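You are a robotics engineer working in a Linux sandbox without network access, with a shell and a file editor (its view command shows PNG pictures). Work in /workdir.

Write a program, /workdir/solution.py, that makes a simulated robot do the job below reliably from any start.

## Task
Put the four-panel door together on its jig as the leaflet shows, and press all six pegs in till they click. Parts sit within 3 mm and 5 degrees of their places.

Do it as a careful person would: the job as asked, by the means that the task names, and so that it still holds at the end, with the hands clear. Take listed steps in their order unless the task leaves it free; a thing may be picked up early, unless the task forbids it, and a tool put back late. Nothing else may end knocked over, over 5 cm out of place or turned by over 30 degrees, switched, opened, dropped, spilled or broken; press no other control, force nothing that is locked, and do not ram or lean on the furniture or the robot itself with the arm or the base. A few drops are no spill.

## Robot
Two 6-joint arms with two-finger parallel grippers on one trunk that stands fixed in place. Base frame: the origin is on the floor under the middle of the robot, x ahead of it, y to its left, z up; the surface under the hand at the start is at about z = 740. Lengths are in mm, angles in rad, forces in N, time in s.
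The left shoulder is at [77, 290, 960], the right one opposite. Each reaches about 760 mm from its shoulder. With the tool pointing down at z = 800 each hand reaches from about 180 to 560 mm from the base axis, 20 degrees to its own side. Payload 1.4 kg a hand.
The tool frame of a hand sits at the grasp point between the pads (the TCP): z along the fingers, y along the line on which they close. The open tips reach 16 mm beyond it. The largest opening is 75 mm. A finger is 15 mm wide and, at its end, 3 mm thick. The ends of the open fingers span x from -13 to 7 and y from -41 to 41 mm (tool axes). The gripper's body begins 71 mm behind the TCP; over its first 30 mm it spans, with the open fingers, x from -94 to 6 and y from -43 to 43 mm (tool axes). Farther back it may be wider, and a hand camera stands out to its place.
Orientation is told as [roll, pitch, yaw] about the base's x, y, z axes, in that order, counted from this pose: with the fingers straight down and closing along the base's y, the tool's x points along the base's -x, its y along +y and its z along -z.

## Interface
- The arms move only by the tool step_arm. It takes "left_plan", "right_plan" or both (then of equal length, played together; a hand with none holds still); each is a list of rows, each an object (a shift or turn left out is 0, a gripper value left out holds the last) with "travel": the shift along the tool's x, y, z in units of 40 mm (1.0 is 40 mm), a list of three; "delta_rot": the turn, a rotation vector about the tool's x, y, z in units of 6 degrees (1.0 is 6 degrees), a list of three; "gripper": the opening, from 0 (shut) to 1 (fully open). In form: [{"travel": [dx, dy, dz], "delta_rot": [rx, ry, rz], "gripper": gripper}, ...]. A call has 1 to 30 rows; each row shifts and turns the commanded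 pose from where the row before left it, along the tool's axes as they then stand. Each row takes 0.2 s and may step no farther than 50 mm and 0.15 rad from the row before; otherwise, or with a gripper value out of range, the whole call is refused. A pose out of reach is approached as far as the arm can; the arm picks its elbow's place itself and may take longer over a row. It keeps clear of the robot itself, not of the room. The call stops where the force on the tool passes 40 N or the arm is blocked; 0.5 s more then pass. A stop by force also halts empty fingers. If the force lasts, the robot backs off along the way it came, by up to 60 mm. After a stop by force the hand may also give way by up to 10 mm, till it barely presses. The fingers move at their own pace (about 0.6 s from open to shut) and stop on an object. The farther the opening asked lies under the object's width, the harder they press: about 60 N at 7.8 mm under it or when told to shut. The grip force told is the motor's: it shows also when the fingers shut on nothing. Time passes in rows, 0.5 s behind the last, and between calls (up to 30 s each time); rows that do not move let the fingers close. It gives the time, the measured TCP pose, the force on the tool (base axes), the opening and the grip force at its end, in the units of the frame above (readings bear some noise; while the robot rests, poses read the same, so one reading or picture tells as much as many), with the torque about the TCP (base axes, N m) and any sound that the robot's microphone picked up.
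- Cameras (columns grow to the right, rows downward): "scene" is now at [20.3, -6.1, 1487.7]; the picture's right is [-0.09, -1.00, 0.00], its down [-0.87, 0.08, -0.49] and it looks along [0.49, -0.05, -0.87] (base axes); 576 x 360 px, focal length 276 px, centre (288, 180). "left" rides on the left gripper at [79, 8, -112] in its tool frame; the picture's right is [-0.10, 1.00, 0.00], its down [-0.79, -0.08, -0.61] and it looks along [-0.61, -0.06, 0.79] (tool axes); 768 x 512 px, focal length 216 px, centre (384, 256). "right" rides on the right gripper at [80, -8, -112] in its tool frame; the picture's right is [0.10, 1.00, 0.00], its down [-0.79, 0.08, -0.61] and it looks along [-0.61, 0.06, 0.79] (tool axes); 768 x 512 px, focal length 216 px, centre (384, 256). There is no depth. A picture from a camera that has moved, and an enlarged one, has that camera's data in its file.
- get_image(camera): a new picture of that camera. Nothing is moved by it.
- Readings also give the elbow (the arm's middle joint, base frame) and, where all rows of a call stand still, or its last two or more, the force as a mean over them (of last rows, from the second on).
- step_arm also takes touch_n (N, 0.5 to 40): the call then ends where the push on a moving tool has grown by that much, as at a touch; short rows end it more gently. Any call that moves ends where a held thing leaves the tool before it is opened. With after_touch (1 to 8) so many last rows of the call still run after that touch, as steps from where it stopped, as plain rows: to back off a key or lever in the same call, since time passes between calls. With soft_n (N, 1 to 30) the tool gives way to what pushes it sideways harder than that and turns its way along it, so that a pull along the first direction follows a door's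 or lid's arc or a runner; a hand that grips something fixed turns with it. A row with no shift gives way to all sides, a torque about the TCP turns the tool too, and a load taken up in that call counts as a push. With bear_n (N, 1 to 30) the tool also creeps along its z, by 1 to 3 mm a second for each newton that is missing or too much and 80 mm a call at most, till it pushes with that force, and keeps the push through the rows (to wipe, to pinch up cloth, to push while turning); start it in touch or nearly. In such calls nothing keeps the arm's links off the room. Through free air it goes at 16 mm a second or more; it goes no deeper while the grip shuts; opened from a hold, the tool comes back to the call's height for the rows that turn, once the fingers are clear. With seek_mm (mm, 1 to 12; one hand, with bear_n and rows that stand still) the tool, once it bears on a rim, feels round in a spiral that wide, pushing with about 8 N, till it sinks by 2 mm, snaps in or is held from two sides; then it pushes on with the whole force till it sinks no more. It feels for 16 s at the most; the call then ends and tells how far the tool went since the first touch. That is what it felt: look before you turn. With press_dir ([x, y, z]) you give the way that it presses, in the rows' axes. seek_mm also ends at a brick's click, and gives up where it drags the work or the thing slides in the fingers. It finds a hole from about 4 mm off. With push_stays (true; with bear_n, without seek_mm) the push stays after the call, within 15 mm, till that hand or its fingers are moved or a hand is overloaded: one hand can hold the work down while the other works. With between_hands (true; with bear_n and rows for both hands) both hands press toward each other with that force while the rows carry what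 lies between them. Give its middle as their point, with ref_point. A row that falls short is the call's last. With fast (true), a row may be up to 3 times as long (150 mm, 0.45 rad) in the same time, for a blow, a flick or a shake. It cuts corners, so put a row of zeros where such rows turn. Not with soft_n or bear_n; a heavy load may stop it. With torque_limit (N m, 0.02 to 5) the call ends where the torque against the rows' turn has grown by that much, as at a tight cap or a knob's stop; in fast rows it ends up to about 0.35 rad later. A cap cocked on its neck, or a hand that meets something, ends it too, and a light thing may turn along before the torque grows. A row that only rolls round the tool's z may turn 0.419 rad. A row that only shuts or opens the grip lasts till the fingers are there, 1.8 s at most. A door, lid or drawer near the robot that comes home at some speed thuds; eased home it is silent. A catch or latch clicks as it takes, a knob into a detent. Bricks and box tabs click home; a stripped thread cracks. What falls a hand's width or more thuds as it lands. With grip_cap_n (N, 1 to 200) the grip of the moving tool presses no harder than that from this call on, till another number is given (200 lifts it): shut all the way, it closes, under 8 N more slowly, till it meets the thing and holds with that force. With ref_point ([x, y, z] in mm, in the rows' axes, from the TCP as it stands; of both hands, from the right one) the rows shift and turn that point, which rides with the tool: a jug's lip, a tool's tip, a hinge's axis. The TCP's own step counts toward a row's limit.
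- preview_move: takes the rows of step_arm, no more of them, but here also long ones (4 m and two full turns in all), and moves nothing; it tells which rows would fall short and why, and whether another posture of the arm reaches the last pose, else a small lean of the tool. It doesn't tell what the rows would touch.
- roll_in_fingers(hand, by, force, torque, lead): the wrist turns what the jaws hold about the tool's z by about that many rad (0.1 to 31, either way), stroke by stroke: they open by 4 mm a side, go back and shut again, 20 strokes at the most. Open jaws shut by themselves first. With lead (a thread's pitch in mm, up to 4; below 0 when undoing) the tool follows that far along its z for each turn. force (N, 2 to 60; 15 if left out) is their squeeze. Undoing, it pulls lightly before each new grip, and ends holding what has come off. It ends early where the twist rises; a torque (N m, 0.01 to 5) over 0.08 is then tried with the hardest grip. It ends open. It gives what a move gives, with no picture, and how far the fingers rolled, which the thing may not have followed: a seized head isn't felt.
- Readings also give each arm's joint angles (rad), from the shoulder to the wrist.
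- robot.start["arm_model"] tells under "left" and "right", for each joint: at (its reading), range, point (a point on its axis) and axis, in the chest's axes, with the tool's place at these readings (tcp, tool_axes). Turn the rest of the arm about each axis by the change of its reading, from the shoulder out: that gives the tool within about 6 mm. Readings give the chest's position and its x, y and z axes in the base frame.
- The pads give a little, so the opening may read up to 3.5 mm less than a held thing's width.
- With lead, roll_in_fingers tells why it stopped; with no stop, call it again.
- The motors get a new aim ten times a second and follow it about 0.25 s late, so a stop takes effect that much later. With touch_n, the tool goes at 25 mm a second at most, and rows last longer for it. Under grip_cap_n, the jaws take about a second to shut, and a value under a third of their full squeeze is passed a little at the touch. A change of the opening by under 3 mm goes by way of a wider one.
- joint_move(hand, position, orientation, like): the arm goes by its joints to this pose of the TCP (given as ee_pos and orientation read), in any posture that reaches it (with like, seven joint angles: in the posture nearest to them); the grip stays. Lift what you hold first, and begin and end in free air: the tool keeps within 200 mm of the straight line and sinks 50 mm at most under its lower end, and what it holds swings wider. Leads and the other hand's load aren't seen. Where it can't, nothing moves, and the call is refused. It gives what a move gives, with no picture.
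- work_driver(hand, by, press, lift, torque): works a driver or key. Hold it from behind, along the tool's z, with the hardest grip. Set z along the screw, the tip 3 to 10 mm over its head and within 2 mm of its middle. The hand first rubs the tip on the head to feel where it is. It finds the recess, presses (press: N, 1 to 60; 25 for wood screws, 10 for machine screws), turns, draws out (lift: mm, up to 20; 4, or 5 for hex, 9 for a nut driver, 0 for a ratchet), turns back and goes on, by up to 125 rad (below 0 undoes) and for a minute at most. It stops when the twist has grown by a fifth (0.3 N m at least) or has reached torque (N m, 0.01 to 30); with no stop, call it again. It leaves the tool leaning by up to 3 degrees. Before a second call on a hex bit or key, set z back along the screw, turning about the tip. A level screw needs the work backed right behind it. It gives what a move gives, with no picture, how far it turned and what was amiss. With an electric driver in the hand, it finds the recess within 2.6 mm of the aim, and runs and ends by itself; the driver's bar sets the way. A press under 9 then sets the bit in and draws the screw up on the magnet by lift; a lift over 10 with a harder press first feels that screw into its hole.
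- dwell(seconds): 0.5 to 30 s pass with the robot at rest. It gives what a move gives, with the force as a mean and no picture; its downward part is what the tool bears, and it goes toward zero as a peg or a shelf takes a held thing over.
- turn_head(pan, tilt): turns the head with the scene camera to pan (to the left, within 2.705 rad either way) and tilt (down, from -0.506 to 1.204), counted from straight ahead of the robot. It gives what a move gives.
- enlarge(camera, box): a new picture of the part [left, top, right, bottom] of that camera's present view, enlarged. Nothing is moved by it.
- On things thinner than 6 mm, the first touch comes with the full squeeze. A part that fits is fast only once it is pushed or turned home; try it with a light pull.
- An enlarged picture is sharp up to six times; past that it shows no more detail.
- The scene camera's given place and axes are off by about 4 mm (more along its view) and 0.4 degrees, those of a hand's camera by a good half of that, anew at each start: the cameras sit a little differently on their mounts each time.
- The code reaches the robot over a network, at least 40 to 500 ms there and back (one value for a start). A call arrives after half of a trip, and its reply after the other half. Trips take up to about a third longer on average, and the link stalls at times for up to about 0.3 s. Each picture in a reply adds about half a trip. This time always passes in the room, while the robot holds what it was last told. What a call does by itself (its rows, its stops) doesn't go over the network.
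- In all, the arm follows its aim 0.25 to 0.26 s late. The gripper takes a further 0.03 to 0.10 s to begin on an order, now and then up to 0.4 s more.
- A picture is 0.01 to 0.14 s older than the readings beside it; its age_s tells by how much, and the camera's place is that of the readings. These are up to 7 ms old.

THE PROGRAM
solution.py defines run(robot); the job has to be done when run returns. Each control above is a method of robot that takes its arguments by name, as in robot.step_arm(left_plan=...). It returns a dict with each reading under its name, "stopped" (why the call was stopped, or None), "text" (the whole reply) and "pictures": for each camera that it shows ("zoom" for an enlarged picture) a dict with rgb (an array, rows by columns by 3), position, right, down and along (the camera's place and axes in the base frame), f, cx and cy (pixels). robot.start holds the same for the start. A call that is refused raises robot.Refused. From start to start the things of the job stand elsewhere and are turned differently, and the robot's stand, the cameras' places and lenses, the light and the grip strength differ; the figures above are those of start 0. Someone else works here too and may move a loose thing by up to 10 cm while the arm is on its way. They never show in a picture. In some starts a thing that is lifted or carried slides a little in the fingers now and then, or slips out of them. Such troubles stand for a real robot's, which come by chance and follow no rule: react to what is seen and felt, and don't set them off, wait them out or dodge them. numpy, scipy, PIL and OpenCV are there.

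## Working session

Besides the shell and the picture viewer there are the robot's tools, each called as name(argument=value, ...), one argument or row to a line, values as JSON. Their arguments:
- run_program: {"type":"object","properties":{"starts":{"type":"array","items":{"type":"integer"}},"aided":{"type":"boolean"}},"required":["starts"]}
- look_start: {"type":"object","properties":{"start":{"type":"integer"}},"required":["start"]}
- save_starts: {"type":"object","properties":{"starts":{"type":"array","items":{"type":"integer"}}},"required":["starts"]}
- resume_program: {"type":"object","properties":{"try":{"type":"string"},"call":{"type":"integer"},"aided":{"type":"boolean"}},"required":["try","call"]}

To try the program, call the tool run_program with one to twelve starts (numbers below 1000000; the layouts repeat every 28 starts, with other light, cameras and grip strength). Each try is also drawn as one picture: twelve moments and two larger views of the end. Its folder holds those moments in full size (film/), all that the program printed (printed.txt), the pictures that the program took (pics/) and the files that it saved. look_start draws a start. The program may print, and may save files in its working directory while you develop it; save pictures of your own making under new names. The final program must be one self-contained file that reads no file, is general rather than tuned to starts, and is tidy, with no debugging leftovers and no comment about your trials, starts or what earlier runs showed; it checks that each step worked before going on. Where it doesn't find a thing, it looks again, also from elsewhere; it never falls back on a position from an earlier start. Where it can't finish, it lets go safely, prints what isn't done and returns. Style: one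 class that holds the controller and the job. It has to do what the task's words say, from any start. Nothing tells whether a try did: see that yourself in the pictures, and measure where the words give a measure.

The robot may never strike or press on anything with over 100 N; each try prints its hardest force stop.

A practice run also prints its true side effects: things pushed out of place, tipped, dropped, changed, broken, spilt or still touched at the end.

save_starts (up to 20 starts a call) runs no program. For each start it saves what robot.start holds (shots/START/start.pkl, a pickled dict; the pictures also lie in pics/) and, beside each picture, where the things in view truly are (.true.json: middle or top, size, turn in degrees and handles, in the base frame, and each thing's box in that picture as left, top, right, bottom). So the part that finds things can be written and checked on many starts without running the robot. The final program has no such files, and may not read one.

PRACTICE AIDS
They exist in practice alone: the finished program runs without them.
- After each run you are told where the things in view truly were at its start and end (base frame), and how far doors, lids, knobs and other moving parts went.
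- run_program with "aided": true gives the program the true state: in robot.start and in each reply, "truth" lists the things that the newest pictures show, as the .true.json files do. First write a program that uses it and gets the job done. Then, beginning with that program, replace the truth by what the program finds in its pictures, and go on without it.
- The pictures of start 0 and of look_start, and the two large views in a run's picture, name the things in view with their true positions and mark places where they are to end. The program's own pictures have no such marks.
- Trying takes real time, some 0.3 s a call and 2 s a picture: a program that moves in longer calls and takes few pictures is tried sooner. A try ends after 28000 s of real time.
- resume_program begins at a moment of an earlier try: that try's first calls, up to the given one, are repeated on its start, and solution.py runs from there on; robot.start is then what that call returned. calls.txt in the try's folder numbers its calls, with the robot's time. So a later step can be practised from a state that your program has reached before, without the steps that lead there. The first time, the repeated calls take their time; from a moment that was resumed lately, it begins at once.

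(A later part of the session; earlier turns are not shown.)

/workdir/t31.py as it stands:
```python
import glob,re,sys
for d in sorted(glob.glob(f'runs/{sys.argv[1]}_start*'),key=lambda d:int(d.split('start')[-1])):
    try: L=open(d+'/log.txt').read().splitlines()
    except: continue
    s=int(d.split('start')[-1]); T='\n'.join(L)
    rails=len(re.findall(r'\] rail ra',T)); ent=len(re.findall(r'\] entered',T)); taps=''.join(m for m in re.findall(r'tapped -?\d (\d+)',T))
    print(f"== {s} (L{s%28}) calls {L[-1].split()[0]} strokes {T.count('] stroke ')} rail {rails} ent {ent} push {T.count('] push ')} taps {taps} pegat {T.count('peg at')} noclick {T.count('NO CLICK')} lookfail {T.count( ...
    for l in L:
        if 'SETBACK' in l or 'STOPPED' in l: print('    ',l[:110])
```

run_program(
  starts=[168,169,171,172,173,174,175,177,178,180,184,186],
)

```text
start 168: the program ran to its end; ended at 1662 s after 758 calls; force stops 0; side effects: none; picture: runs/038_start168/film.png
truly, at the start (base frame, mm): end rail middle [548.0, 275.0, 749.0], turned -92.0 degrees; lock rail middle [536.0, 481.0, 749.0], turned 36.0 degrees; end rail middle [492.0, 341.0, 749.0], turned -97.0 degrees; short muntin middle [692.0, -32.0, 749.0], turned 122.0 degrees; raised panel middle [233.0, -219.0, 749.0], turned 17.0 degrees; raised panel middle [598.0, -354.0, 749.0], turned -12.0 degrees; short muntin middle [457.0, -273.0, 749.0], turned -28.0 degrees; raised panel middle [303.0, -329.0, 749.0], turned 56.0 degrees; raised panel middle [614.0, -509.0, 749.0], turned 23.0 degrees; loose door stile middle [511.0, 199.0, 749.0], turned 180.0 degrees; walnut peg middle [406.0, -194.0, 761.0], turned -90.0 degrees; walnut peg middle [442.0, -194.0, 761.0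], turned -90.0 degrees; walnut peg middle [478.0, -194.0, 761.0], turned -90.0 degrees; walnut peg middle [514.0, -194.0, 761.0], turned -90.0 degrees; walnut peg middle [550.0, -194.0, 761.0], turned -90.0 degrees; walnut peg middle [586.0, -194.0, 761.0], turned -90.0 degrees
truly, at the end (base frame, mm): end rail middle [500.0, -112.0, 758.0], turned 90.0 degrees; lock rail middle [500.0, 0.0, 758.0], turned 90.0 degrees; end rail middle [500.0, 112.0, 758.0], turned -90.0 degrees; short muntin middle [501.0, 56.0, 758.0], turned 91.0 degrees; raised panel middle [467.0, -55.0, 758.0], turned 90.0 degrees; raised panel middle [533.0, 56.0, 758.0], turned 91.0 degrees; short muntin middle [501.0, -56.0, 758.0], turned 90.0 degrees; raised panel middle [533.0, -56.0, 758.0], turned 90.0 degrees; raised panel middle [468.0, 56.0, 758.0], turned 91.0 degrees; loose door stile middle [429.0, 0.0, 758.0], turned -90.0 degrees; walnut peg middle [406.0, -194.0, 761.0], turned -90.0 degrees; walnut peg middle [442.0, -194.0, 761.0], turned -90.0 degrees; walnut peg middle [478.0, -194.0, 761.0], turned -90.0 degrees; walnut peg middle [514.0, -194.0, 761.0], turned -90.0 degrees; walnut peg middle [550.0, -194.0, 761.0], turned -90.0 degrees; walnut peg middle [588.0, -196.0, 763.0], turned -105.0 degrees
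Setback: the rail slipped out of the left hand
Setback: the muntin can't be pushed within reach
Setback: the stile isn't where it was
Setback: the peg isn't where it was
Setback: the peg isn't where it was
Setback: the peg isn't where it was
Setback: the peg isn't where it was
Setback: the peg isn't where it was
Setback: the peg isn't where it was
Setback: the peg isn't where it was
Setback: the peg isn't where it was
Setback: the peg isn't where it was
Setback: the peg isn't where it was
Stopped: the peg isn't where it was. Not in place: peg, peg, peg, peg, peg, peg.

start 169: the program ran to its end; ended at 2129 s after 1014 calls; force stops 0; side effects: none; picture: runs/038_start169/film.png
truly, at the start (base frame, mm): end rail middle [486.0, 219.0, 749.0], turned 81.0 degrees; lock rail middle [290.0, 337.0, 749.0], turned -123.0 degrees; end rail middle [568.0, 284.0, 749.0], turned 94.0 degrees; short muntin middle [422.0, -498.0, 749.0], turned -12.0 degrees; raised panel middle [502.0, -408.0, 749.0], turned -5.0 degrees; raised panel middle [622.0, -303.0, 749.0], turned 14.0 degrees; short muntin middle [671.0, -64.0, 749.0], turned 80.0 degrees; raised panel middle [353.0, -377.0, 749.0], turned -69.0 degrees; raised panel middle [656.0, -540.0, 749.0], turned 28.0 degrees; loose door stile middle [511.0, 149.0, 749.0], turned 180.0 degrees; walnut peg middle [406.0, -244.0, 761.0], turned -90.0 degrees; walnut peg middle [442.0, -244.0, 761.0], turned -90.0 degrees; walnut peg middle [478.0, -244.0, 761.0], turned -90.0 degrees; walnut peg middle [514.0, -244.0, 761.0], turned -90.0 degrees; walnut peg middle [550.0, -244.0, 761.0], turned -90.0 degrees; walnut peg middle [586.0, -244.0, 761.0], turned -90.0 degrees
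truly, at the end (base frame, mm): end rail middle [500.0, -163.0, 758.0], turned 90.0 degrees; lock rail middle [500.0, -51.0, 758.0], turned 90.0 degrees; end rail middle [500.0, 61.0, 758.0], turned -90.0 degrees; short muntin middle [501.0, -107.0, 758.0], turned 90.0 degrees; raised panel middle [534.0, 5.0, 758.0], turned 90.0 degrees; raised panel middle [468.0, 5.0, 758.0], turned 90.0 degrees; short muntin middle [501.0, 6.0, 758.0], turned 90.0 degrees; raised panel middle [534.0, -107.0, 758.0], turned 90.0 degrees; raised panel middle [468.0, -107.0, 758.0], turned 90.0 degrees; loose door stile middle [428.0, -51.0, 758.0], turned -90.0 degrees; walnut peg middle [435.0, -163.0, 769.0], turned -101.0 degrees; walnut peg middle [435.0, -51.0, 769.0], turned -66.0 degrees; walnut peg middle [435.0, 61.0, 769.0], turned -56.0 degrees; walnut peg middle [565.0, -162.0, 769.0], turned -85.0 degrees; walnut peg middle [565.0, 62.0, 769.0], turned -64.0 degrees
Setback: the rail slipped out of the left hand
Setback: the panel isn't where it was
Setback: the muntin can't be pushed within reach
Setback: the stile slipped out of the right hand
Setback: the fingers missed the muntin
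Setback: the panel slipped out of the right hand
The door is together and pegged.

start 171: the program ran to its end; ended at 2376 s after 1101 calls; force stops 0; side effects: none; picture: runs/038_start171/film.png
truly, at the start (base frame, mm): end rail middle [583.0, 276.0, 749.0], turned -91.0 degrees; lock rail middle [383.0, 416.0, 749.0], turned -96.0 degrees; end rail middle [344.0, 340.0, 749.0], turned 90.0 degrees; short muntin middle [703.0, -68.0, 749.0], turned -67.0 degrees; raised panel middle [297.0, -326.0, 749.0], turned -112.0 degrees; raised panel middle [623.0, -256.0, 749.0], turned 178.0 degrees; short muntin middle [319.0, -160.0, 749.0], turned -107.0 degrees; raised panel middle [524.0, -379.0, 749.0], turned -109.0 degrees; raised panel middle [610.0, -498.0, 749.0], turned -169.0 degrees; loose door stile middle [404.0, 205.0, 749.0], turned 3.0 degrees; walnut peg middle [406.0, -194.0, 761.0], turned -90.0 degrees; walnut peg middle [442.0, -194.0, 761.0], turned -90.0 degrees; walnut peg middle [478.0, -194.0, 761.0], turned -90.0 degrees; walnut peg middle [514.0, -194.0, 761.0], turned -90.0 degrees; walnut peg middle [550.0, -194.0, 761.0], turned -90.0 degrees; walnut peg middle [586.0, -194.0, 761.0], turned -90.0 degrees
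truly, at the end (base frame, mm): end rail middle [501.0, 113.0, 758.0], turned -91.0 degrees; lock rail middle [500.0, 1.0, 758.0], turned -91.0 degrees; end rail middle [500.0, -114.0, 758.0], turned 91.0 degrees; short muntin middle [501.0, 56.0, 758.0], turned -91.0 degrees; raised panel middle [534.0, -57.0, 758.0], turned -90.0 degrees; raised panel middle [469.0, -55.0, 758.0], turned -90.0 degrees; short muntin middle [501.0, -56.0, 758.0], turned -90.0 degrees; raised panel middle [533.0, 56.0, 758.0], turned -91.0 degrees; raised panel middle [302.0, -191.0, 749.0], turned -92.0 degrees; loose door stile middle [303.0, 3.0, 749.0], turned -90.0 degrees; walnut peg middle [406.0, -194.0, 761.0], turned -90.0 degrees; walnut peg middle [442.0, -194.0, 761.0], turned -90.0 degrees; walnut peg middle [478.0, -194.0, 761.0], turned -90.0 degrees; walnut peg middle [514.0, -194.0, 761.0], turned -90.0 degrees; walnut peg middle [550.0, -194.0, 761.0], turned -90.0 degrees; walnut peg middle [583.0, -191.0, 764.0], turned -77.0 degrees
Setback: the muntin can't be pushed within reach
Setback: the fingers missed the muntin
Setback: the panel doesn't go in between the rails
Setback: the panel doesn't go in between the rails
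Setback: the panel doesn't go in between the rails
OVER BUDGET

start 172: the program ran to its end; ended at 1041 s after 557 calls; force stops 0; side effects: none; picture: runs/038_start172/film.png
truly, at the start (base frame, mm): end rail middle [505.0, 265.0, 749.0], turned -89.0 degrees; lock rail middle [480.0, 437.0, 749.0], turned -107.0 degrees; end rail middle [442.0, 348.0, 749.0], turned -97.0 degrees; short muntin middle [564.0, -362.0, 749.0], turned -111.0 degrees; raised panel middle [459.0, -348.0, 749.0], turned 35.0 degrees; raised panel middle [642.0, -237.0, 749.0], turned 86.0 degrees; short muntin middle [486.0, -265.0, 749.0], turned 10.0 degrees; raised panel middle [454.0, -515.0, 749.0], turned 27.0 degrees; raised panel middle [664.0, -490.0, 749.0], turned 90.0 degrees; loose door stile middle [511.0, 211.0, 749.0], turned 179.0 degrees; walnut peg middle [406.0, -194.0, 761.0], turned -90.0 degrees; walnut peg middle [442.0, -194.0, 761.0], turned -90.0 degrees; walnut peg middle [478.0, -194.0, 761.0], turned -90.0 degrees; walnut peg middle [514.0, -194.0, 761.0], turned -90.0 degrees; walnut peg middle [550.0, -194.0, 761.0], turned -90.0 degrees; walnut peg middle [586.0, -194.0, 761.0], turned -90.0 degrees
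truly, at the end (base frame, mm): end rail middle [500.0, -112.0, 758.0], turned 90.0 degrees; lock rail middle [500.0, 0.0, 758.0], turned -90.0 degrees; end rail middle [500.0, 112.0, 758.0], turned -90.0 degrees; short muntin middle [501.0, 56.0, 758.0], turned -90.0 degrees; raised panel middle [533.0, 56.0, 758.0], turned 90.0 degrees; raised panel middle [468.0, 56.0, 758.0], turned 90.0 degrees; short muntin middle [501.0, -56.0, 758.0], turned 90.0 degrees; raised panel middle [534.0, -56.0, 758.0], turned 90.0 degrees; raised panel middle [468.0, -56.0, 758.0], turned -90.0 degrees; loose door stile middle [428.0, 0.0, 758.0], turned -90.0 degrees; walnut peg middle [435.0, -112.0, 769.0], turned -80.0 degrees; walnut peg middle [435.0, 0.0, 769.0], turned -67.0 degrees; walnut peg middle [435.0, 112.0, 769.0], turned -56.0 degrees; walnut peg middle [565.0, -112.0, 769.0], turned -83.0 degrees; walnut peg middle [565.0, 0.0, 769.0], turned -72.0 degrees; walnut peg middle [565.0, 112.0, 769.0], turned -72.0 degrees
The door is together and pegged.

start 173: the program ran to its end; ended at 1097 s after 582 calls; force stops 0; side effects: none; picture: runs/038_start173/film.png
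truly, at the start (base frame, mm): end rail middle [526.0, 265.0, 749.0], turned 97.0 degrees; lock rail middle [314.0, 350.0, 749.0], turned -14.0 degrees; end rail middle [516.0, 338.0, 749.0], turned -91.0 degrees; short muntin middle [507.0, -246.0, 749.0], turned -30.0 degrees; raised panel middle [489.0, -344.0, 749.0], turned 4.0 degrees; raised panel middle [274.0, -337.0, 749.0], turned -135.0 degrees; short muntin middle [293.0, -110.0, 749.0], turned -60.0 degrees; raised panel middle [523.0, -521.0, 749.0], turned -4.0 degrees; raised panel middle [738.0, -99.0, 749.0], turned 86.0 degrees; loose door stile middle [511.0, 199.0, 749.0], turned 180.0 degrees; walnut peg middle [406.0, -194.0, 761.0], turned -90.0 degrees; walnut peg middle [442.0, -194.0, 761.0], turned -90.0 degrees; walnut peg middle [478.0, -194.0, 761.0], turned -90.0 degrees; walnut peg middle [514.0, -194.0, 761.0], turned -90.0 degrees; walnut peg middle [550.0, -194.0, 761.0], turned -90.0 degrees; door jig middle [497.0, 0.0, 756.0], turned -90.0 degrees
truly, at the end (base frame, mm): end rail middle [500.0, -113.0, 758.0], turned 90.0 degrees; lock rail middle [500.0, -1.0, 758.0], turned -90.0 degrees; end rail middle [500.0, 111.0, 758.0], turned -90.0 degrees; short muntin middle [501.0, -57.0, 758.0], turned 90.0 degrees; raised panel middle [534.0, 56.0, 758.0], turned 90.0 degrees; raised panel middle [469.0, -57.0, 758.0], turned -90.0 degrees; short muntin middle [501.0, 55.0, 758.0], turned -90.0 degrees; raised panel middle [534.0, -56.0, 758.0], turned 90.0 degrees; raised panel middle [468.0, 55.0, 758.0], turned -90.0 degrees; loose door stile middle [428.0, 0.0, 758.0], turned -90.0 degrees; walnut peg middle [434.0, -112.0, 769.0], turned -80.0 degrees; walnut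 peg middle [435.0, 0.0, 769.0], turned -66.0 degrees; walnut peg middle [435.0, 112.0, 769.0], turned -56.0 degrees; walnut peg middle [565.0, -112.0, 769.0], turned -83.0 degrees; walnut peg middle [565.0, 0.0, 769.0], turned -71.0 degrees; walnut peg middle [565.0, 112.0, 769.0], turned -74.0 degrees
Setback: the panel doesn't go in between the rails
The door is together and pegged.

start 174: the program ran to its end; ended at 869 s after 500 calls; force stops 0; side effects: none; picture: runs/038_start174/film.png
truly, at the start (base frame, mm): end rail middle [505.0, 265.0, 749.0], turned -89.0 degrees; lock rail middle [524.0, 438.0, 749.0], turned -134.0 degrees; end rail middle [476.0, 336.0, 749.0], turned 88.0 degrees; short muntin middle [311.0, -164.0, 749.0], turned 117.0 degrees; raised panel middle [384.0, -324.0, 749.0], turned -21.0 degrees; raised panel middle [501.0, -329.0, 749.0], turned -10.0 degrees; short muntin middle [505.0, -263.0, 749.0], turned -180.0 degrees; raised panel middle [436.0, -475.0, 749.0], turned 48.0 degrees; raised panel middle [562.0, -454.0, 749.0], turned -143.0 degrees; loose door stile middle [432.0, 208.0, 749.0], turned -180.0 degrees; walnut peg middle [406.0, -194.0, 761.0], turned -90.0 degrees; walnut peg middle [442.0, -194.0, 761.0], turned -90.0 degrees; walnut peg middle [478.0, -194.0, 761.0], turned -90.0 degrees; walnut peg middle [514.0, -194.0, 761.0], turned -90.0 degrees; walnut peg middle [550.0, -194.0, 761.0], turned -90.0 degrees; walnut peg middle [586.0, -194.0, 761.0], turned -90.0 degrees
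truly, at the end (base frame, mm): end rail middle [500.0, 112.0, 758.0], turned -90.0 degrees; lock rail middle [500.0, 0.0, 758.0], turned -90.0 degrees; end rail middle [500.0, -112.0, 758.0], turned 90.0 degrees; short muntin middle [500.0, 56.0, 758.0], turned 90.0 degrees; raised panel middle [534.0, -56.0, 758.0], turned 90.0 degrees; raised panel middle [533.0, 56.0, 758.0], turned 90.0 degrees; short muntin middle [501.0, -56.0, 758.0], turned -90.0 degrees; raised panel middle [469.0, -56.0, 758.0], turned 90.0 degrees; raised panel middle [467.0, 55.0, 758.0], turned -90.0 degrees; loose door stile middle [428.0, -1.0, 758.0], turned -90.0 degrees; walnut peg middle [565.0, 112.0, 769.0], turned -56.0 degrees; walnut peg middle [435.0, -113.0, 769.0], turned -79.0 degrees; walnut peg middle [435.0, -1.0, 769.0], turned -66.0 degrees; walnut peg middle [434.0, 111.0, 769.0], turned -56.0 degrees; walnut peg middle [565.0, -112.0, 769.0], turned -82.0 degrees; walnut peg middle [565.0, 0.0, 769.0], turned -71.0 degrees
Setback: the rail isn't where it was
The door is together and pegged.

start 175: the program ran to its end; ended at 1191 s after 591 calls; force stops 0; side effects: none; picture: runs/038_start175/film.png
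truly, at the start (base frame, mm): end rail middle [523.0, 260.0, 749.0], turned -88.0 degrees; lock rail middle [520.0, 461.0, 749.0], turned 98.0 degrees; end rail middle [461.0, 357.0, 749.0], turned 100.0 degrees; short muntin middle [431.0, -432.0, 749.0], turned 157.0 degrees; raised panel middle [232.0, -228.0, 749.0], turned 7.0 degrees; raised panel middle [319.0, -348.0, 749.0], turned -174.0 degrees; short muntin middle [680.0, -11.0, 749.0], turned 80.0 degrees; raised panel middle [452.0, -311.0, 749.0], turned 108.0 degrees; raised panel middle [586.0, -437.0, 749.0], turned -116.0 degrees; loose door stile middle [494.0, 192.0, 749.0], turned -177.0 degrees; walnut peg middle [406.0, -194.0, 761.0], turned -90.0 degrees; walnut peg middle [442.0, -194.0, 761.0], turned -90.0 degrees; walnut peg middle [478.0, -194.0, 761.0], turned -90.0 degrees; walnut peg middle [514.0, -194.0, 761.0], turned -90.0 degrees; walnut peg middle [550.0, -194.0, 761.0], turned -90.0 degrees; door jig middle [497.0, 0.0, 756.0], turned -90.0 degrees
truly, at the end (base frame, mm): end rail middle [500.0, 111.0, 758.0], turned -90.0 degrees; lock rail middle [500.0, -1.0, 758.0], turned 90.0 degrees; end rail middle [500.0, -113.0, 758.0], turned 90.0 degrees; short muntin middle [501.0, -57.0, 758.0], turned -90.0 degrees; raised panel middle [469.0, -57.0, 758.0], turned 90.0 degrees; raised panel middle [533.0, 55.0, 758.0], turned -90.0 degrees; short muntin middle [501.0, 55.0, 758.0], turned -90.0 degrees; raised panel middle [534.0, -57.0, 758.0], turned -90.0 degrees; raised panel middle [468.0, 55.0, 758.0], turned -90.0 degrees; loose door stile middle [428.0, -1.0, 758.0], turned -90.0 degrees; walnut peg middle [565.0, 112.0, 769.0], turned -55.0 degrees; walnut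 peg middle [435.0, -113.0, 769.0], turned -79.0 degrees; walnut peg middle [435.0, -1.0, 769.0], turned -66.0 degrees; walnut peg middle [435.0, 111.0, 769.0], turned -56.0 degrees; walnut peg middle [565.0, -112.0, 769.0], turned -82.0 degrees; walnut peg middle [565.0, 0.0, 769.0], turned -71.0 degrees
Setback: the fingers missed the stile
The door is together and pegged.

start 177: the program ran to its end; ended at 1060 s after 587 calls; force stops 0; side effects: none; picture: runs/038_start177/film.png
truly, at the start (base frame, mm): end rail middle [500.0, 262.0, 749.0], turned -86.0 degrees; lock rail middle [501.0, 425.0, 749.0], turned -84.0 degrees; end rail middle [514.0, 324.0, 749.0], turned -85.0 degrees; short muntin middle [669.0, -36.0, 749.0], turned 44.0 degrees; raised panel middle [593.0, -338.0, 749.0], turned -172.0 degrees; raised panel middle [284.0, -234.0, 749.0], turned 19.0 degrees; short muntin middle [270.0, -15.0, 749.0], turned -56.0 degrees; raised panel middle [421.0, -469.0, 749.0], turned -119.0 degrees; raised panel middle [621.0, -460.0, 749.0], turned 5.0 degrees; loose door stile middle [479.0, 193.0, 749.0], turned 179.0 degrees; walnut peg middle [406.0, -194.0, 761.0], turned -90.0 degrees; walnut peg middle [442.0, -194.0, 761.0], turned -90.0 degrees; walnut peg middle [478.0, -194.0, 761.0], turned -90.0 degrees; walnut peg middle [514.0, -194.0, 761.0], turned -90.0 degrees; walnut peg middle [550.0, -194.0, 761.0], turned -90.0 degrees; walnut peg middle [586.0, -194.0, 761.0], turned -90.0 degrees
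truly, at the end (base frame, mm): end rail middle [500.0, -112.0, 758.0], turned 90.0 degrees; lock rail middle [500.0, 0.0, 758.0], turned -90.0 degrees; end rail middle [500.0, 112.0, 758.0], turned -90.0 degrees; short muntin middle [501.0, -56.0, 758.0], turned 90.0 degrees; raised panel middle [533.0, 55.0, 758.0], turned -90.0 degrees; raised panel middle [469.0, -56.0, 758.0], turned 90.0 degrees; short muntin middle [501.0, 56.0, 758.0], turned -90.0 degrees; raised panel middle [534.0, -57.0, 758.0], turned 90.0 degrees; raised panel middle [468.0, 56.0, 758.0], turned 90.0 degrees; loose door stile middle [428.0, 1.0, 758.0], turned -90.0 degrees; walnut peg middle [565.0, 112.0, 769.0], turned -58.0 degrees; walnut peg middle [435.0, -111.0, 769.0], turned -79.0 degrees; walnut peg middle [435.0, 1.0, 769.0], turned -66.0 degrees; walnut peg middle [435.0, 113.0, 769.0], turned -56.0 degrees; walnut peg middle [565.0, -112.0, 769.0], turned -82.0 degrees; walnut peg middle [565.0, 0.0, 769.0], turned -71.0 degrees
The door is together and pegged.

start 178: the program ran to its end; ended at 1153 s after 621 calls; force stops 0; side effects: none; picture: runs/038_start178/film.png
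truly, at the start (base frame, mm): end rail middle [563.0, 532.0, 749.0], turned 14.0 degrees; lock rail middle [441.0, 553.0, 749.0], turned -19.0 degrees; end rail middle [483.0, 382.0, 749.0], turned -105.0 degrees; short muntin middle [362.0, -404.0, 749.0], turned -166.0 degrees; raised panel middle [311.0, -303.0, 749.0], turned -103.0 degrees; raised panel middle [609.0, -272.0, 749.0], turned -19.0 degrees; short muntin middle [602.0, -190.0, 749.0], turned -172.0 degrees; raised panel middle [322.0, -71.0, 749.0], turned -108.0 degrees; raised panel middle [476.0, -263.0, 749.0], turned -27.0 degrees; loose door stile middle [455.0, 255.0, 749.0], turned -175.0 degrees; walnut peg middle [406.0, -144.0, 761.0], turned -90.0 degrees; walnut peg middle [442.0, -144.0, 761.0], turned -90.0 degrees; walnut peg middle [478.0, -144.0, 761.0], turned -90.0 degrees; walnut peg middle [514.0, -144.0, 761.0], turned -90.0 degrees; walnut peg middle [550.0, -144.0, 761.0], turned -90.0 degrees; walnut peg middle [586.0, -144.0, 761.0], turned -90.0 degrees
truly, at the end (base frame, mm): end rail middle [500.0, -63.0, 758.0], turned 90.0 degrees; lock rail middle [500.0, 49.0, 758.0], turned -90.0 degrees; end rail middle [500.0, 161.0, 758.0], turned -90.0 degrees; short muntin middle [501.0, -7.0, 758.0], turned -90.0 degrees; raised panel middle [468.0, -7.0, 758.0], turned 90.0 degrees; raised panel middle [467.0, 105.0, 758.0], turned 90.0 degrees; short muntin middle [500.0, 105.0, 758.0], turned -90.0 degrees; raised panel middle [532.0, 105.0, 758.0], turned -90.0 degrees; raised panel middle [533.0, -7.0, 758.0], turned 90.0 degrees; loose door stile middle [428.0, 49.0, 758.0], turned -90.0 degrees; walnut peg middle [565.0, 162.0, 769.0], turned -56.0 degrees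; walnut peg middle [434.0, -63.0, 769.0], turned -78.0 degrees; walnut peg middle [435.0, 49.0, 769.0], turned -67.0 degrees; walnut peg middle [435.0, 161.0, 769.0], turned -58.0 degrees; walnut peg middle [565.0, -62.0, 769.0], turned -82.0 degrees; walnut peg middle [565.0, 50.0, 769.0], turned -72.0 degrees
Setback: the panel slipped out of the right hand
The door is together and pegged.

start 180: the program ran to its end; ended at 1071 s after 559 calls; force stops 0; side effects: none; picture: runs/038_start180/film.png
truly, at the start (base frame, mm): end rail middle [492.0, 270.0, 749.0], turned -92.0 degrees; lock rail middle [502.0, 482.0, 749.0], turned 94.0 degrees; end rail middle [491.0, 355.0, 749.0], turned -90.0 degrees; short muntin middle [243.0, -201.0, 749.0], turned 41.0 degrees; raised panel middle [438.0, -296.0, 749.0], turned -59.0 degrees; raised panel middle [595.0, -308.0, 749.0], turned -145.0 degrees; short muntin middle [321.0, -362.0, 749.0], turned -145.0 degrees; raised panel middle [445.0, -398.0, 749.0], turned 5.0 degrees; raised panel middle [589.0, -473.0, 749.0], turned -27.0 degrees; loose door stile middle [496.0, 210.0, 749.0], turned 180.0 degrees; walnut peg middle [406.0, -194.0, 761.0], turned -90.0 degrees; walnut peg middle [442.0, -194.0, 761.0], turned -90.0 degrees; walnut peg middle [478.0, -194.0, 761.0], turned -90.0 degrees; door jig middle [497.0, 0.0, 756.0], turned -90.0 degrees
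truly, at the end (base frame, mm): end rail middle [500.0, -113.0, 758.0], turned 90.0 degrees; lock rail middle [500.0, -1.0, 758.0], turned 90.0 degrees; end rail middle [500.0, 111.0, 758.0], turned -90.0 degrees; short muntin middle [500.0, 55.0, 758.0], turned 90.0 degrees; raised panel middle [533.0, 55.0, 758.0], turned 90.0 degrees; raised panel middle [469.0, -57.0, 758.0], turned -90.0 degrees; short muntin middle [501.0, -57.0, 758.0], turned -90.0 degrees; raised panel middle [534.0, -57.0, 758.0], turned 90.0 degrees; raised panel middle [467.0, 55.0, 758.0], turned 90.0 degrees; loose door stile middle [428.0, -1.0, 758.0], turned -90.0 degrees; walnut peg middle [565.0, 112.0, 769.0], turned -57.0 degrees; walnut peg middle [435.0, -113.0, 769.0], turned -79.0 degrees; walnut peg middle [435.0, -1.0, 769.0], turned -66.0 degrees; walnut peg middle [435.0, 111.0, 769.0], turned -55.0 degrees; walnut peg middle [565.0, -112.0, 769.0], turned -83.0 degrees; walnut peg middle [565.0, 0.0, 769.0], turned -73.0 degrees
The door is together and pegged.

start 184: the program ran to its end; ended at 1264 s after 681 calls; force stops 0; side effects: none; picture: runs/038_start184/film.png
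truly, at the start (base frame, mm): end rail middle [521.0, 273.0, 749.0], turned -90.0 degrees; lock rail middle [420.0, 438.0, 749.0], turned 100.0 degrees; end rail middle [482.0, 327.0, 749.0], turned -89.0 degrees; short muntin middle [257.0, -123.0, 749.0], turned -161.0 degrees; raised panel middle [257.0, -315.0, 749.0], turned -85.0 degrees; raised panel middle [597.0, -366.0, 749.0], turned -131.0 degrees; short muntin middle [678.0, -104.0, 749.0], turned 15.0 degrees; raised panel middle [419.0, -380.0, 749.0], turned -80.0 degrees; raised panel middle [566.0, -505.0, 749.0], turned 17.0 degrees; loose door stile middle [523.0, 202.0, 749.0], turned 176.0 degrees; walnut peg middle [406.0, -194.0, 761.0], turned -90.0 degrees; walnut peg middle [442.0, -194.0, 761.0], turned -90.0 degrees; walnut peg middle [478.0, -194.0, 761.0], turned -90.0 degrees; walnut peg middle [514.0, -194.0, 761.0], turned -90.0 degrees; walnut peg middle [550.0, -194.0, 761.0], turned -90.0 degrees; walnut peg middle [586.0, -194.0, 761.0], turned -90.0 degrees
truly, at the end (base frame, mm): end rail middle [500.0, -113.0, 758.0], turned 90.0 degrees; lock rail middle [500.0, -1.0, 758.0], turned 90.0 degrees; end rail middle [500.0, 111.0, 758.0], turned -90.0 degrees; short muntin middle [501.0, 55.0, 758.0], turned -90.0 degrees; raised panel middle [469.0, -57.0, 758.0], turned 90.0 degrees; raised panel middle [468.0, 54.0, 758.0], turned -90.0 degrees; short muntin middle [501.0, -57.0, 758.0], turned 90.0 degrees; raised panel middle [534.0, -57.0, 758.0], turned 90.0 degrees; raised panel middle [534.0, 55.0, 758.0], turned 90.0 degrees; loose door stile middle [428.0, -1.0, 758.0], turned -90.0 degrees; walnut peg middle [435.0, -113.0, 769.0], turned -80.0 degrees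; walnut peg middle [435.0, -1.0, 769.0], turned -66.0 degrees; walnut peg middle [435.0, 111.0, 769.0], turned -56.0 degrees; walnut peg middle [565.0, -112.0, 769.0], turned -83.0 degrees; walnut peg middle [565.0, 0.0, 769.0], turned -72.0 degrees; walnut peg middle [565.0, 112.0, 769.0], turned -75.0 degrees
Setback: the rail slipped out of the left hand
Setback: the muntin isn't where it was
The door is together and pegged.

start 186: the program ran to its end; ended at 1365 s after 658 calls; force stops 0; side effects: none; picture: runs/038_start186/film.png
truly, at the start (base frame, mm): end rail middle [398.0, 215.0, 749.0], turned 10.0 degrees; lock rail middle [547.0, 347.0, 749.0], turned -145.0 degrees; end rail middle [565.0, 195.0, 749.0], turned -84.0 degrees; short muntin middle [317.0, -213.0, 749.0], turned 114.0 degrees; raised panel middle [351.0, -425.0, 749.0], turned 89.0 degrees; raised panel middle [502.0, -470.0, 749.0], turned 3.0 degrees; short muntin middle [697.0, -249.0, 749.0], turned 2.0 degrees; raised panel middle [364.0, -578.0, 749.0], turned 56.0 degrees; raised panel middle [591.0, -622.0, 749.0], turned 118.0 degrees; loose door stile middle [520.0, 92.0, 749.0], turned -177.0 degrees; walnut peg middle [406.0, -294.0, 761.0], turned -90.0 degrees; walnut peg middle [442.0, -294.0, 761.0], turned -90.0 degrees; walnut peg middle [478.0, -294.0, 761.0], turned -90.0 degrees; walnut peg middle [514.0, -294.0, 761.0], turned -90.0 degrees; walnut peg middle [550.0, -294.0, 761.0], turned -90.0 degrees; walnut peg middle [586.0, -294.0, 761.0], turned -90.0 degrees
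truly, at the end (base frame, mm): end rail middle [500.0, -213.0, 758.0], turned 91.0 degrees; lock rail middle [500.0, -101.0, 758.0], turned -89.0 degrees; end rail middle [500.0, 11.0, 758.0], turned -89.0 degrees; short muntin middle [501.0, -45.0, 758.0], turned 90.0 degrees; raised panel middle [469.0, -45.0, 758.0], turned -90.0 degrees; raised panel middle [534.0, -44.0, 758.0], turned 90.0 degrees; short muntin middle [501.0, -157.0, 758.0], turned 90.0 degrees; raised panel middle [534.0, -156.0, 758.0], turned -90.0 degrees; raised panel middle [469.0, -157.0, 758.0], turned -90.0 degrees; loose door stile middle [427.0, -102.0, 758.0], turned -90.0 degrees; walnut peg middle [434.0, -214.0, 769.0], turned -78.0 degrees; walnut peg middle [434.0, -102.0, 769.0], turned -63.0 degrees; walnut peg middle [434.0, 10.0, 769.0], turned -52.0 degrees; walnut peg middle [565.0, -212.0, 769.0], turned -80.0 degrees; walnut peg middle [565.0, -100.0, 769.0], turned -69.0 degrees; walnut peg middle [566.0, 12.0, 769.0], turned -59.0 degrees
The door is together and pegged.
```

```bash
cd /workdir; cp solution.py good_038.py; python3 t31.py 038; grep -v -E "look |found |checkpoint|cpu " runs/038_start168/log.txt | sed -n '/===== muntin/,$p' | cut -c1-170 | head -120
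```

```text
== 168 (L0) calls [757] strokes 11 rail 3 ent 6 push 9 taps 000 pegat 0 noclick 0 lookfail 2 slid 0
     [110] STOPPED stopped in row 9 (left hand): the held thing left the tool; the commanded pose is now the measur
     [110] SETBACK the rail slipped out of the left hand
     [358] SETBACK the muntin can't be pushed within reach
     [371] SETBACK the stile isn't where it was
     [640] SETBACK the peg isn't where it was
     [653] SETBACK the peg isn't where it was
     [666] SETBACK the peg isn't where it was
     [679] SETBACK the peg isn't where it was
     [692] SETBACK the peg isn't where it was
     [705] SETBACK the peg isn't where it was
     [718] SETBACK the peg isn't where it was
     [731] SETBACK the peg isn't where it was
     [744] SETBACK the peg isn't where it was
     [757] SETBACK the peg isn't where it was
== 169 (L1) calls [1013] strokes 20 rail 3 ent 6 push 10 taps 00 pegat 12 noclick 0 lookfail 0 slid 1
     [59] STOPPED stopped in row 10 (left hand): the held thing left the tool; the commanded pose is now the measur
     [59] SETBACK the rail slipped out of the left hand
     [186] SETBACK the panel isn't where it was
     [422] SETBACK the muntin can't be pushed within reach
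     [484] STOPPED stopped in row 13 (right hand): the held thing left the tool; the commanded pose is now the meas
     [484] SETBACK the stile slipped out of the right hand
     [613] SETBACK the fingers missed the muntin
     [723] STOPPED stopped in row 17 (right hand): the held thing left the tool; the commanded pose is now the meas
     [723] SETBACK the panel slipped out of the right hand
== 171 (L3) calls [1099] strokes 37 rail 3 ent 18 push 5 taps  pegat 0 noclick 0 lookfail 0 slid 5
     [723] SETBACK the muntin can't be pushed within reach
     [857] SETBACK the fingers missed the muntin
     [937] SETBACK the panel doesn't go in between the rails
     [1032] SETBACK the panel doesn't go in between the rails
     [1094] SETBACK the panel doesn't go in between the rails
== 172 (L4) calls [556] strokes 2 rail 3 ent 6 push 9 taps 0100 pegat 6 noclick 0 lookfail 1 slid 0
     [421] STOPPED stopped in row 3 (right hand): the arm was blocked; the commanded pose is now the measured one
== 173 (L5) calls [581] strokes 2 rail 3 ent 6 push 10 taps 000 pegat 7 noclick 0 lookfail 1 slid 0
     [334] SETBACK the panel doesn't go in between the rails
== 174 (L6) calls [499] strokes 0 rail 3 ent 7 push 10 taps 010 pegat 6 noclick 0 lookfail 0 slid 0
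     [55] SETBACK the rail isn't where it was
== 175 (L7) calls [590] strokes 2 rail 3 ent 6 push 13 taps 000 pegat 6 noclick 0 lookfail 0 slid 0
     [188] SETBACK the fingers missed the stile
== 177 (L9) calls [586] strokes 2 rail 3 ent 6 push 10 taps 010 pegat 6 noclick 0 lookfail 0 slid 0
== 178 (L10) calls [620] strokes 1 rail 3 ent 6 push 12 taps 012345600 pegat 6 noclick 0 lookfail 0 slid 1
     [299] STOPPED stopped in row 10 (right hand): the held thing left the tool; the commanded pose is now the meas
     [299] SETBACK the panel slipped out of the right hand
== 180 (L12) calls [558] strokes 0 rail 3 ent 6 push 11 taps 012300 pegat 10 noclick 0 lookfail 1 slid 0
== 184 (L16) calls [680] strokes 3 rail 3 ent 6 push 13 taps 01200 pegat 6 noclick 0 lookfail 0 slid 0
     [44] STOPPED stopped in row 9 (left hand): the held thing left the tool; the commanded pose is now the measure
     [44] SETBACK the rail slipped out of the left hand
     [203] SETBACK the muntin isn't where it was
== 186 (L18) calls [657] strokes 2 rail 3 ent 6 push 16 taps 0123450 pegat 7 noclick 0 lookfail 0 slid 1
[202] ===== muntin
[202] route ('muntin', -55.7, -56) 2.333333333333333 right [ 449.8 -275.8] [ 0.   0.  20.7] [-0.  -0.3 -1. ] False
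[217] play [-132.5   -0.7    8. ] [-133.9 -121.8    8. ] 10.902546340693576
[220] between mu(-116.2 -62.4 9.0 | 0.0 -0.4 -0.5) ra(-56.3 0.7 8.0 | 0.0 0.0 -0.0) ra(-57.4 -116.5 8.0 | 0.0 0.0 3.8)
[222] entered mu(-84.3 -60.0 8.9 | 0.1 -0.3 -0.3) ra(-56.2 0.9 8.0 | 0.0 0.0 -0.1) ra(-57.3 -116.5 8.0 | 0.0 0.0 3.8)
[224] push right [-0.   0.2 -1. ] 1.1729655861977282
[230] pushed mu(-54.7 -56.8 8.0 | 0.0 0.0 -0.5) ra(-57.3 -116.6 8.0 | 0.0 0.0 3.8) ra(-56.6 0.5 8.0 | 0.0 0.0 0.3) ra(-57.3 115.1 8.0 | 0.0 0.0 -2.5)
[230] ===== muntin
[230] chart right False 7.4
[230] chart left True 8.8
[230] chart right True 7.6
[230] stroke 11.5 [648.7  15.6 665.5  -2.9] 42 6 1.62
[235] lowered [ 5.6  1.2  4.7  0.4 -0.6 -0.1]
[236] pushed [ 4.3  0.6  4.7  0.3 -0.5 -0. ]
[246] stroked [693.9 -39.7] 27 [1.  4.8] -6
[246] stroke 18.2 [719.7 -97.4 717.8 -72.4] 4 7 1.42
[251] lowered [-1.  -0.9 -2.7 -0.1  0.4  0.2]
[252] pushed [ 4.4  0.   6.6  0.1 -0.7  0.2]
[262] stroked [692.6 -38.1] 21 [ 1.5 -8.8] -8
[262] stroke 18.0 [715.1 -90.6 705.2 -67.6] 23 7 1.63
[267] lowered [ 3.4 -0.1  5.   0.2 -0.6  0.1]
[268] pushed [ 4.3 -6.  -2.4 -0.3 -0.2 -0.3]
[278] stroked [688.1 -21.1] 20 [2.3 1.4] -1
[278] stroke 20.2 [660.4  29.9 670.3   6.9] 23 7 1.59
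[283] lowered [ 2.  -2.5  1.5  0.3 -0.2 -0.4]
[284] pushed [ 5.1 -0.8  1.1  0.3 -0.7  0.2]
[294] stroked [694.1 -34. ] 21 [-0.3 -0.8] -1
[294] stroke 23.0 [716.9 -91.3 715.  -66.4] 4 7 1.4
[299] lowered [ 5.3 -3.6  6.   0.2 -1.  -0.4]
[300] pushed [ 0.2 -3.6  0.1 -0.3 -0.  -0. ]
[310] stroked [690.9 -20. ] 24 [-0.4  1.9] 0
[310] stroke 22.5 [664.1  30.6 674.    7.6] 23 7 1.65
[315] lowered [ 8.1 -5.   5.3  1.  -0.5 -0.4]
[316] pushed [ 7.7 -3.  -1.2  0.8 -0.6  0.2]
[326] stroked [703.2 -40.2] 24 [ 4.7 -5.1] -1
[326] stroke 25.3 [677.7  16.4 694.5  -2.1] 42 7 1.58
[331] lowered [ 1.5 -2.6 -0.8 -0.1 -0.1 -0.1]
[332] pushed [  4.7 -10.5  -0.7  -0.1   0.5  -0.4]
[342] stroked [717.2 -60.4] 19 [ 7.5 -9.9] -3
[342] stroke 29.5 [ 721.6 -119.1  719.7  -94.2] 4 7 1.26
[347] lowered [-0.8 -1.5 -3.6 -0.2  0.5  0.1]
[348] pushed [-0.4 -1.6  1.1 -0.1  0.4  0.5]
[358] stroked [720.8 -59.4] 24 [  3.9 -10.1] 5
[358] SETBACK the muntin can't be pushed within reach
[366] chart left True 7.9
[366] chart right True 7.1
[366] route None 7.175506386171851 right [498.6 197.1] [  -0.  -110.    19.3] [ 0.   0.7 -0.7] False
[371] SETBACK the stile isn't where it was
[383] chart left True 7.9
[383] chart right True 7.2
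[383] route None 10.215548129267365 left [479.1 265. ] [ 0.   0.  20.7] [ 0.   0.3 -1. ] (array([300., -40.]), np.float64(3.141592653589793))
[399] route None 5.882214795934033 right [298.1 -40.6] [  0.  110.   19.3] [-0.  -0.7 -0.7] False
[420] stroked [720.8 -59.4] 24 [0. 0.] 0
[420] stroke 4.2 [753.   15.4 697.6 -91.1] 9 2 1.37
[425] lowered [ 5.2  2.7  3.6  0.7 -1.6  0.1]
[426] pushed [ 8.4  3.   4.1  1.  -1.6  0.4]
[436] stroked [ 715.2 -128.7] 78 [14.8 -5.9] -12
[436] stroke 3.2 [ 734.7  -74.6  679.3 -181. ] 9 4 1.63
[441] lowered [ 3.6  1.7  3.9  0.1 -1.2  0.1]
[442] pushed [ 9.6  3.6  2.6  1.  -1.9  0.6]
[452] stroked [ 706.8 -196.6] 127 [35.3 13.9] 28
[458] route None 10.443902840830816 right [ 706.8 -196.6] [ 0.  14.  19.3] [-0.  -0.7 -0.7] (array([340., 280.]), np.float64(2.6179938779914944))
[474] route ('muntin', -55.7, 56) 2.333333333333333 left [340.3 280.6] [ 0.   0.  20.7] [-0.  -0.3 -1. ] False
[490] play [-133.    -2.6    8. ] [-133.5  116.     8. ] 8.341356319074151
[493] between mu(-128.0 53.9 9.0 | 0.1 0.5 -0.4) ra(-56.6 -1.6 8.0 | 0.0 0.0 1.5) ra(-56.8 114.0 8.0 | 0.0 0.0 -1.4)
[495] entered mu(-93.5 55.4 9.0 | 0.1 0.1 -0.4) ra(-56.3 -2.3 8.0 | 0.0 0.0 2.0) ra(-56.8 113.9 8.0 | 0.0 0.0 -1.3)
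[497] push left [ 0.  -0.2 -1. ] 1.1666666666666665
[503] pushed mu(-54.8 54.8 8.0 | 0.0 0.0 0.3) ra(-57.3 -116.6 8.0 | 0.0 0.0 3.8) ra(-56.7 -2.3 8.0 | 0.0 0.0 1.7) ra(-56.5 113.9 8.0 | 0.0 0.0 -1.4)
[503] ===== panel
[503] route ('panel', -88.7, -56) 4.968907168369568 right [ 224.4 -222.1] [ 0.   0.  20.2] [ 0.   0.2 -1. ] False
[518] play [-132.7   -3.5    8. ] [-132.8 -122.     8. ] 8.330190660425203
[521] between pa(-143.5 -65.6 9.0 | 0.0 0.5 -0.7) ra(-55.9 -1.2 8.0 | 0.0 0.0 1.0) ra(-56.7 -117.0 8.0 | 0.0 0.0 4.1)
[523] entered pa(-111.3 -63.6 9.3 | 0.2 0.4 -0.8) ra(-56.4 -1.2 8.0 | 0.0 0.0 1.0) ra(-56.9 -117.2 8.0 | 0.0 0.0 4.2)
[525] push right [-0.   0.2 -1. ] 1.1666666666666665
[531] pushed pa(-88.9 -54.6 8.0 | 0.0 0.0 1.4) ra(-57.3 -116.8 8.0 | 0.0 0.0 4.0) ra(-56.4 -0.5 8.0 | 0.0 0.0 0.5) ra(-56.5 113.9 8.0 | 0.0 0.0 -1.4)
[531] ===== panel
[531] chart right False 1.5
[531] stroke 2.0 [ 618.9 -459.4  670.4 -513.9] -21 6 1.33
[536] lowered [ 2.1  0.   1.4  0.2 -0.1  0.1]
[537] pushed [ 7.2 -1.5  8.  -0.1 -1.   0.2]
[547] stroked [ 612.6 -518. ] 91 [-7.9 10.7] 23
[547] route ('panel', -88.7, 56) 3.2281752682244447 right [ 612.6 -518. ] [ 0.   0.  20.4] [-0.  -0.6 -0.8] False
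[558] play [-132.7   -2.8    8. ] [-132.  117.    8.] 9.622915774800305
[561] between pa(-145.2 56.4 8.1 | 0.2 0.5 0.0) ra(-56.8 -1.6 8.0 | 0.0 0.0 1.1) ra(-56.7 114.9 8.0 | 0.0 0.0 -2.1)
[563] entered pa(-114.2 54.2 8.5 | 0.2 0.4 0.1) ra(-56.9 -1.0 8.0 | 0.0 0.0 0.5) ra(-57.2 114.8 8.0 | 0.0 0.0 -2.0)
[565] push right [-0.   0.3 -1. ] 1.2635949317978987
[571] pushed pa(-88.1 56.4 8.0 | 0.0 0.0 0.2) ra(-57.3 -116.8 8.0 | 0.0 0.0 4.0) ra(-56.5 -0.8 8.0 | 0.0 0.0 0.5) ra(-57.2 114.9 8.0 | 0.0 0.0 -1.9)
[571] ===== stile
[573] splay 1 6.201382525605965 ra(-56.8 -117.1 8.0 | 0.0 0.0 4.3) ra(-55.8 -0.6 8.0 | 0.0 0.0 0.4) ra(-56.2 114.7 8.0 | 0.0 0.0 -1.8)
[573] push right [ 0.6  0.  -0.8] 2.763745188145392
[580] splay -1 9.740983949280064 ra(-56.8 -117.1 8.0 | 0.0 0.0 4.3) ra(-55.8 -0.6 8.0 | 0.0 0.0 0.4) ra(-55.9 112.5 8.0 | 0.0 0.0 0.4)
[580] push right [ 0.2  0.  -1. ] 1.228569390069357
[587] route None 8.666666666666666 right [297.7 -40.1] [ 0.   0.  20.7] [-0.  -0.3 -1. ] (array([ 300., -280.]), np.float64(0.0))
[604] route ('stile', -127.7, 0) 4.333333333333333 right [ 302.1 -283. ] [ 0.  30.  20.7] [ 0.   0.3 -1. ] False
[622] tapped -1 0 0 0 0 [14.   2.   0.1] st(-144.8 0.6 8.8 | 0.5 -0.9 4.3) [np.float64(-111.8), np.float64(1.4), np.float64(111.2)]
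[624] tapped 0 0 0 0 -1.4 [13.4 -1.7  1.7] st(-136.5 0.3 9.6 | 0.1 -0.5 3.2) [np.float64(-111.8), np.float64(2.9), np.float64(114.2)]
[626] tapped 1 0 0 0 -0.2 [13.5 -3.4  2.3] st(-136.5 1.1 9.5 | 0.3 -0.5 -0.7) [np.float64(-111.8), np.float64(3.3), np.float64(116.3)]
[630] push right [-0.   0.2 -1. ] 1.1704095510811574
[636] pushed st(-127.3 0.6 8.0 | 0.0 0.0 -0.2) ra(-56.6 -112.3 8.0 | 0.0 0.0 -0.5) ra(-56.0 1.2 8.0 | 0.0 0.0 -0.6) ra(-54.6 114.1 8.0 | 0.0 0.0 -0.9)
[638] square st(-127.7 0.2 8.0 | 0.0 0.0 0.0)
[638] ===== ('peg', 9.3, 112.0)
[638] peg route right [ 577.7 -194.9  744. ] [ 0.7  0.  -0.7] 0.45005735747863973 0.6931628824985627
[640] SETBACK the peg isn't where it was
[651] peg route right [ 577.7 -194.9  744. ] [ 0.7  0.  -0.7] 0.45005735747863973 0.6931628824985627
[653] SETBACK the peg isn't where it was
[664] peg route right [ 577.7 -194.9  744. ] [ 0.7  0.  -0.7] 0.45005735747863973 0.6931628824985627
[666] SETBACK the peg isn't where it was
[677] peg route right [ 577.7 -194.9  744. ] [ 0.7  0.  -0.7] 0.45005735747863973 0.6931628824985627
[679] SETBACK the peg isn't where it was
[690] peg route right [ 577.7 -194.9  744. ] [ 0.7  0.  -0.7] 0.45005735747863973 0.6931628824985627
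[692] SETBACK the peg isn't where it was
[703] peg route right [ 577.7 -194.9  744. ] [ 0.7  0.  -0.7] 0.45005735747863973 0.6931628824985627
[705] SETBACK the peg isn't where it was
[716] peg route right [ 577.7 -194.9  744. ] [ 0.7  0.  -0.7] 0.45005735747863973 0.6931628824985627
[718] SETBACK the peg isn't where it was
[729] peg route right [ 577.7 -194.9  744. ] [ 0.7  0.  -0.7] 0.45005735747863973 0.6931628824985627
[731] SETBACK the peg isn't where it was
[742] peg route right [ 577.7 -194.9  744. ] [ 0.7  0.  -0.7] 0.45005735747863973 0.6931628824985627
[744] SETBACK the peg isn't where it was
[755] peg route right [ 577.7 -194.9  744. ] [ 0.7  0.  -0.7] 0.45005735747863973 0.6931628824985627
```

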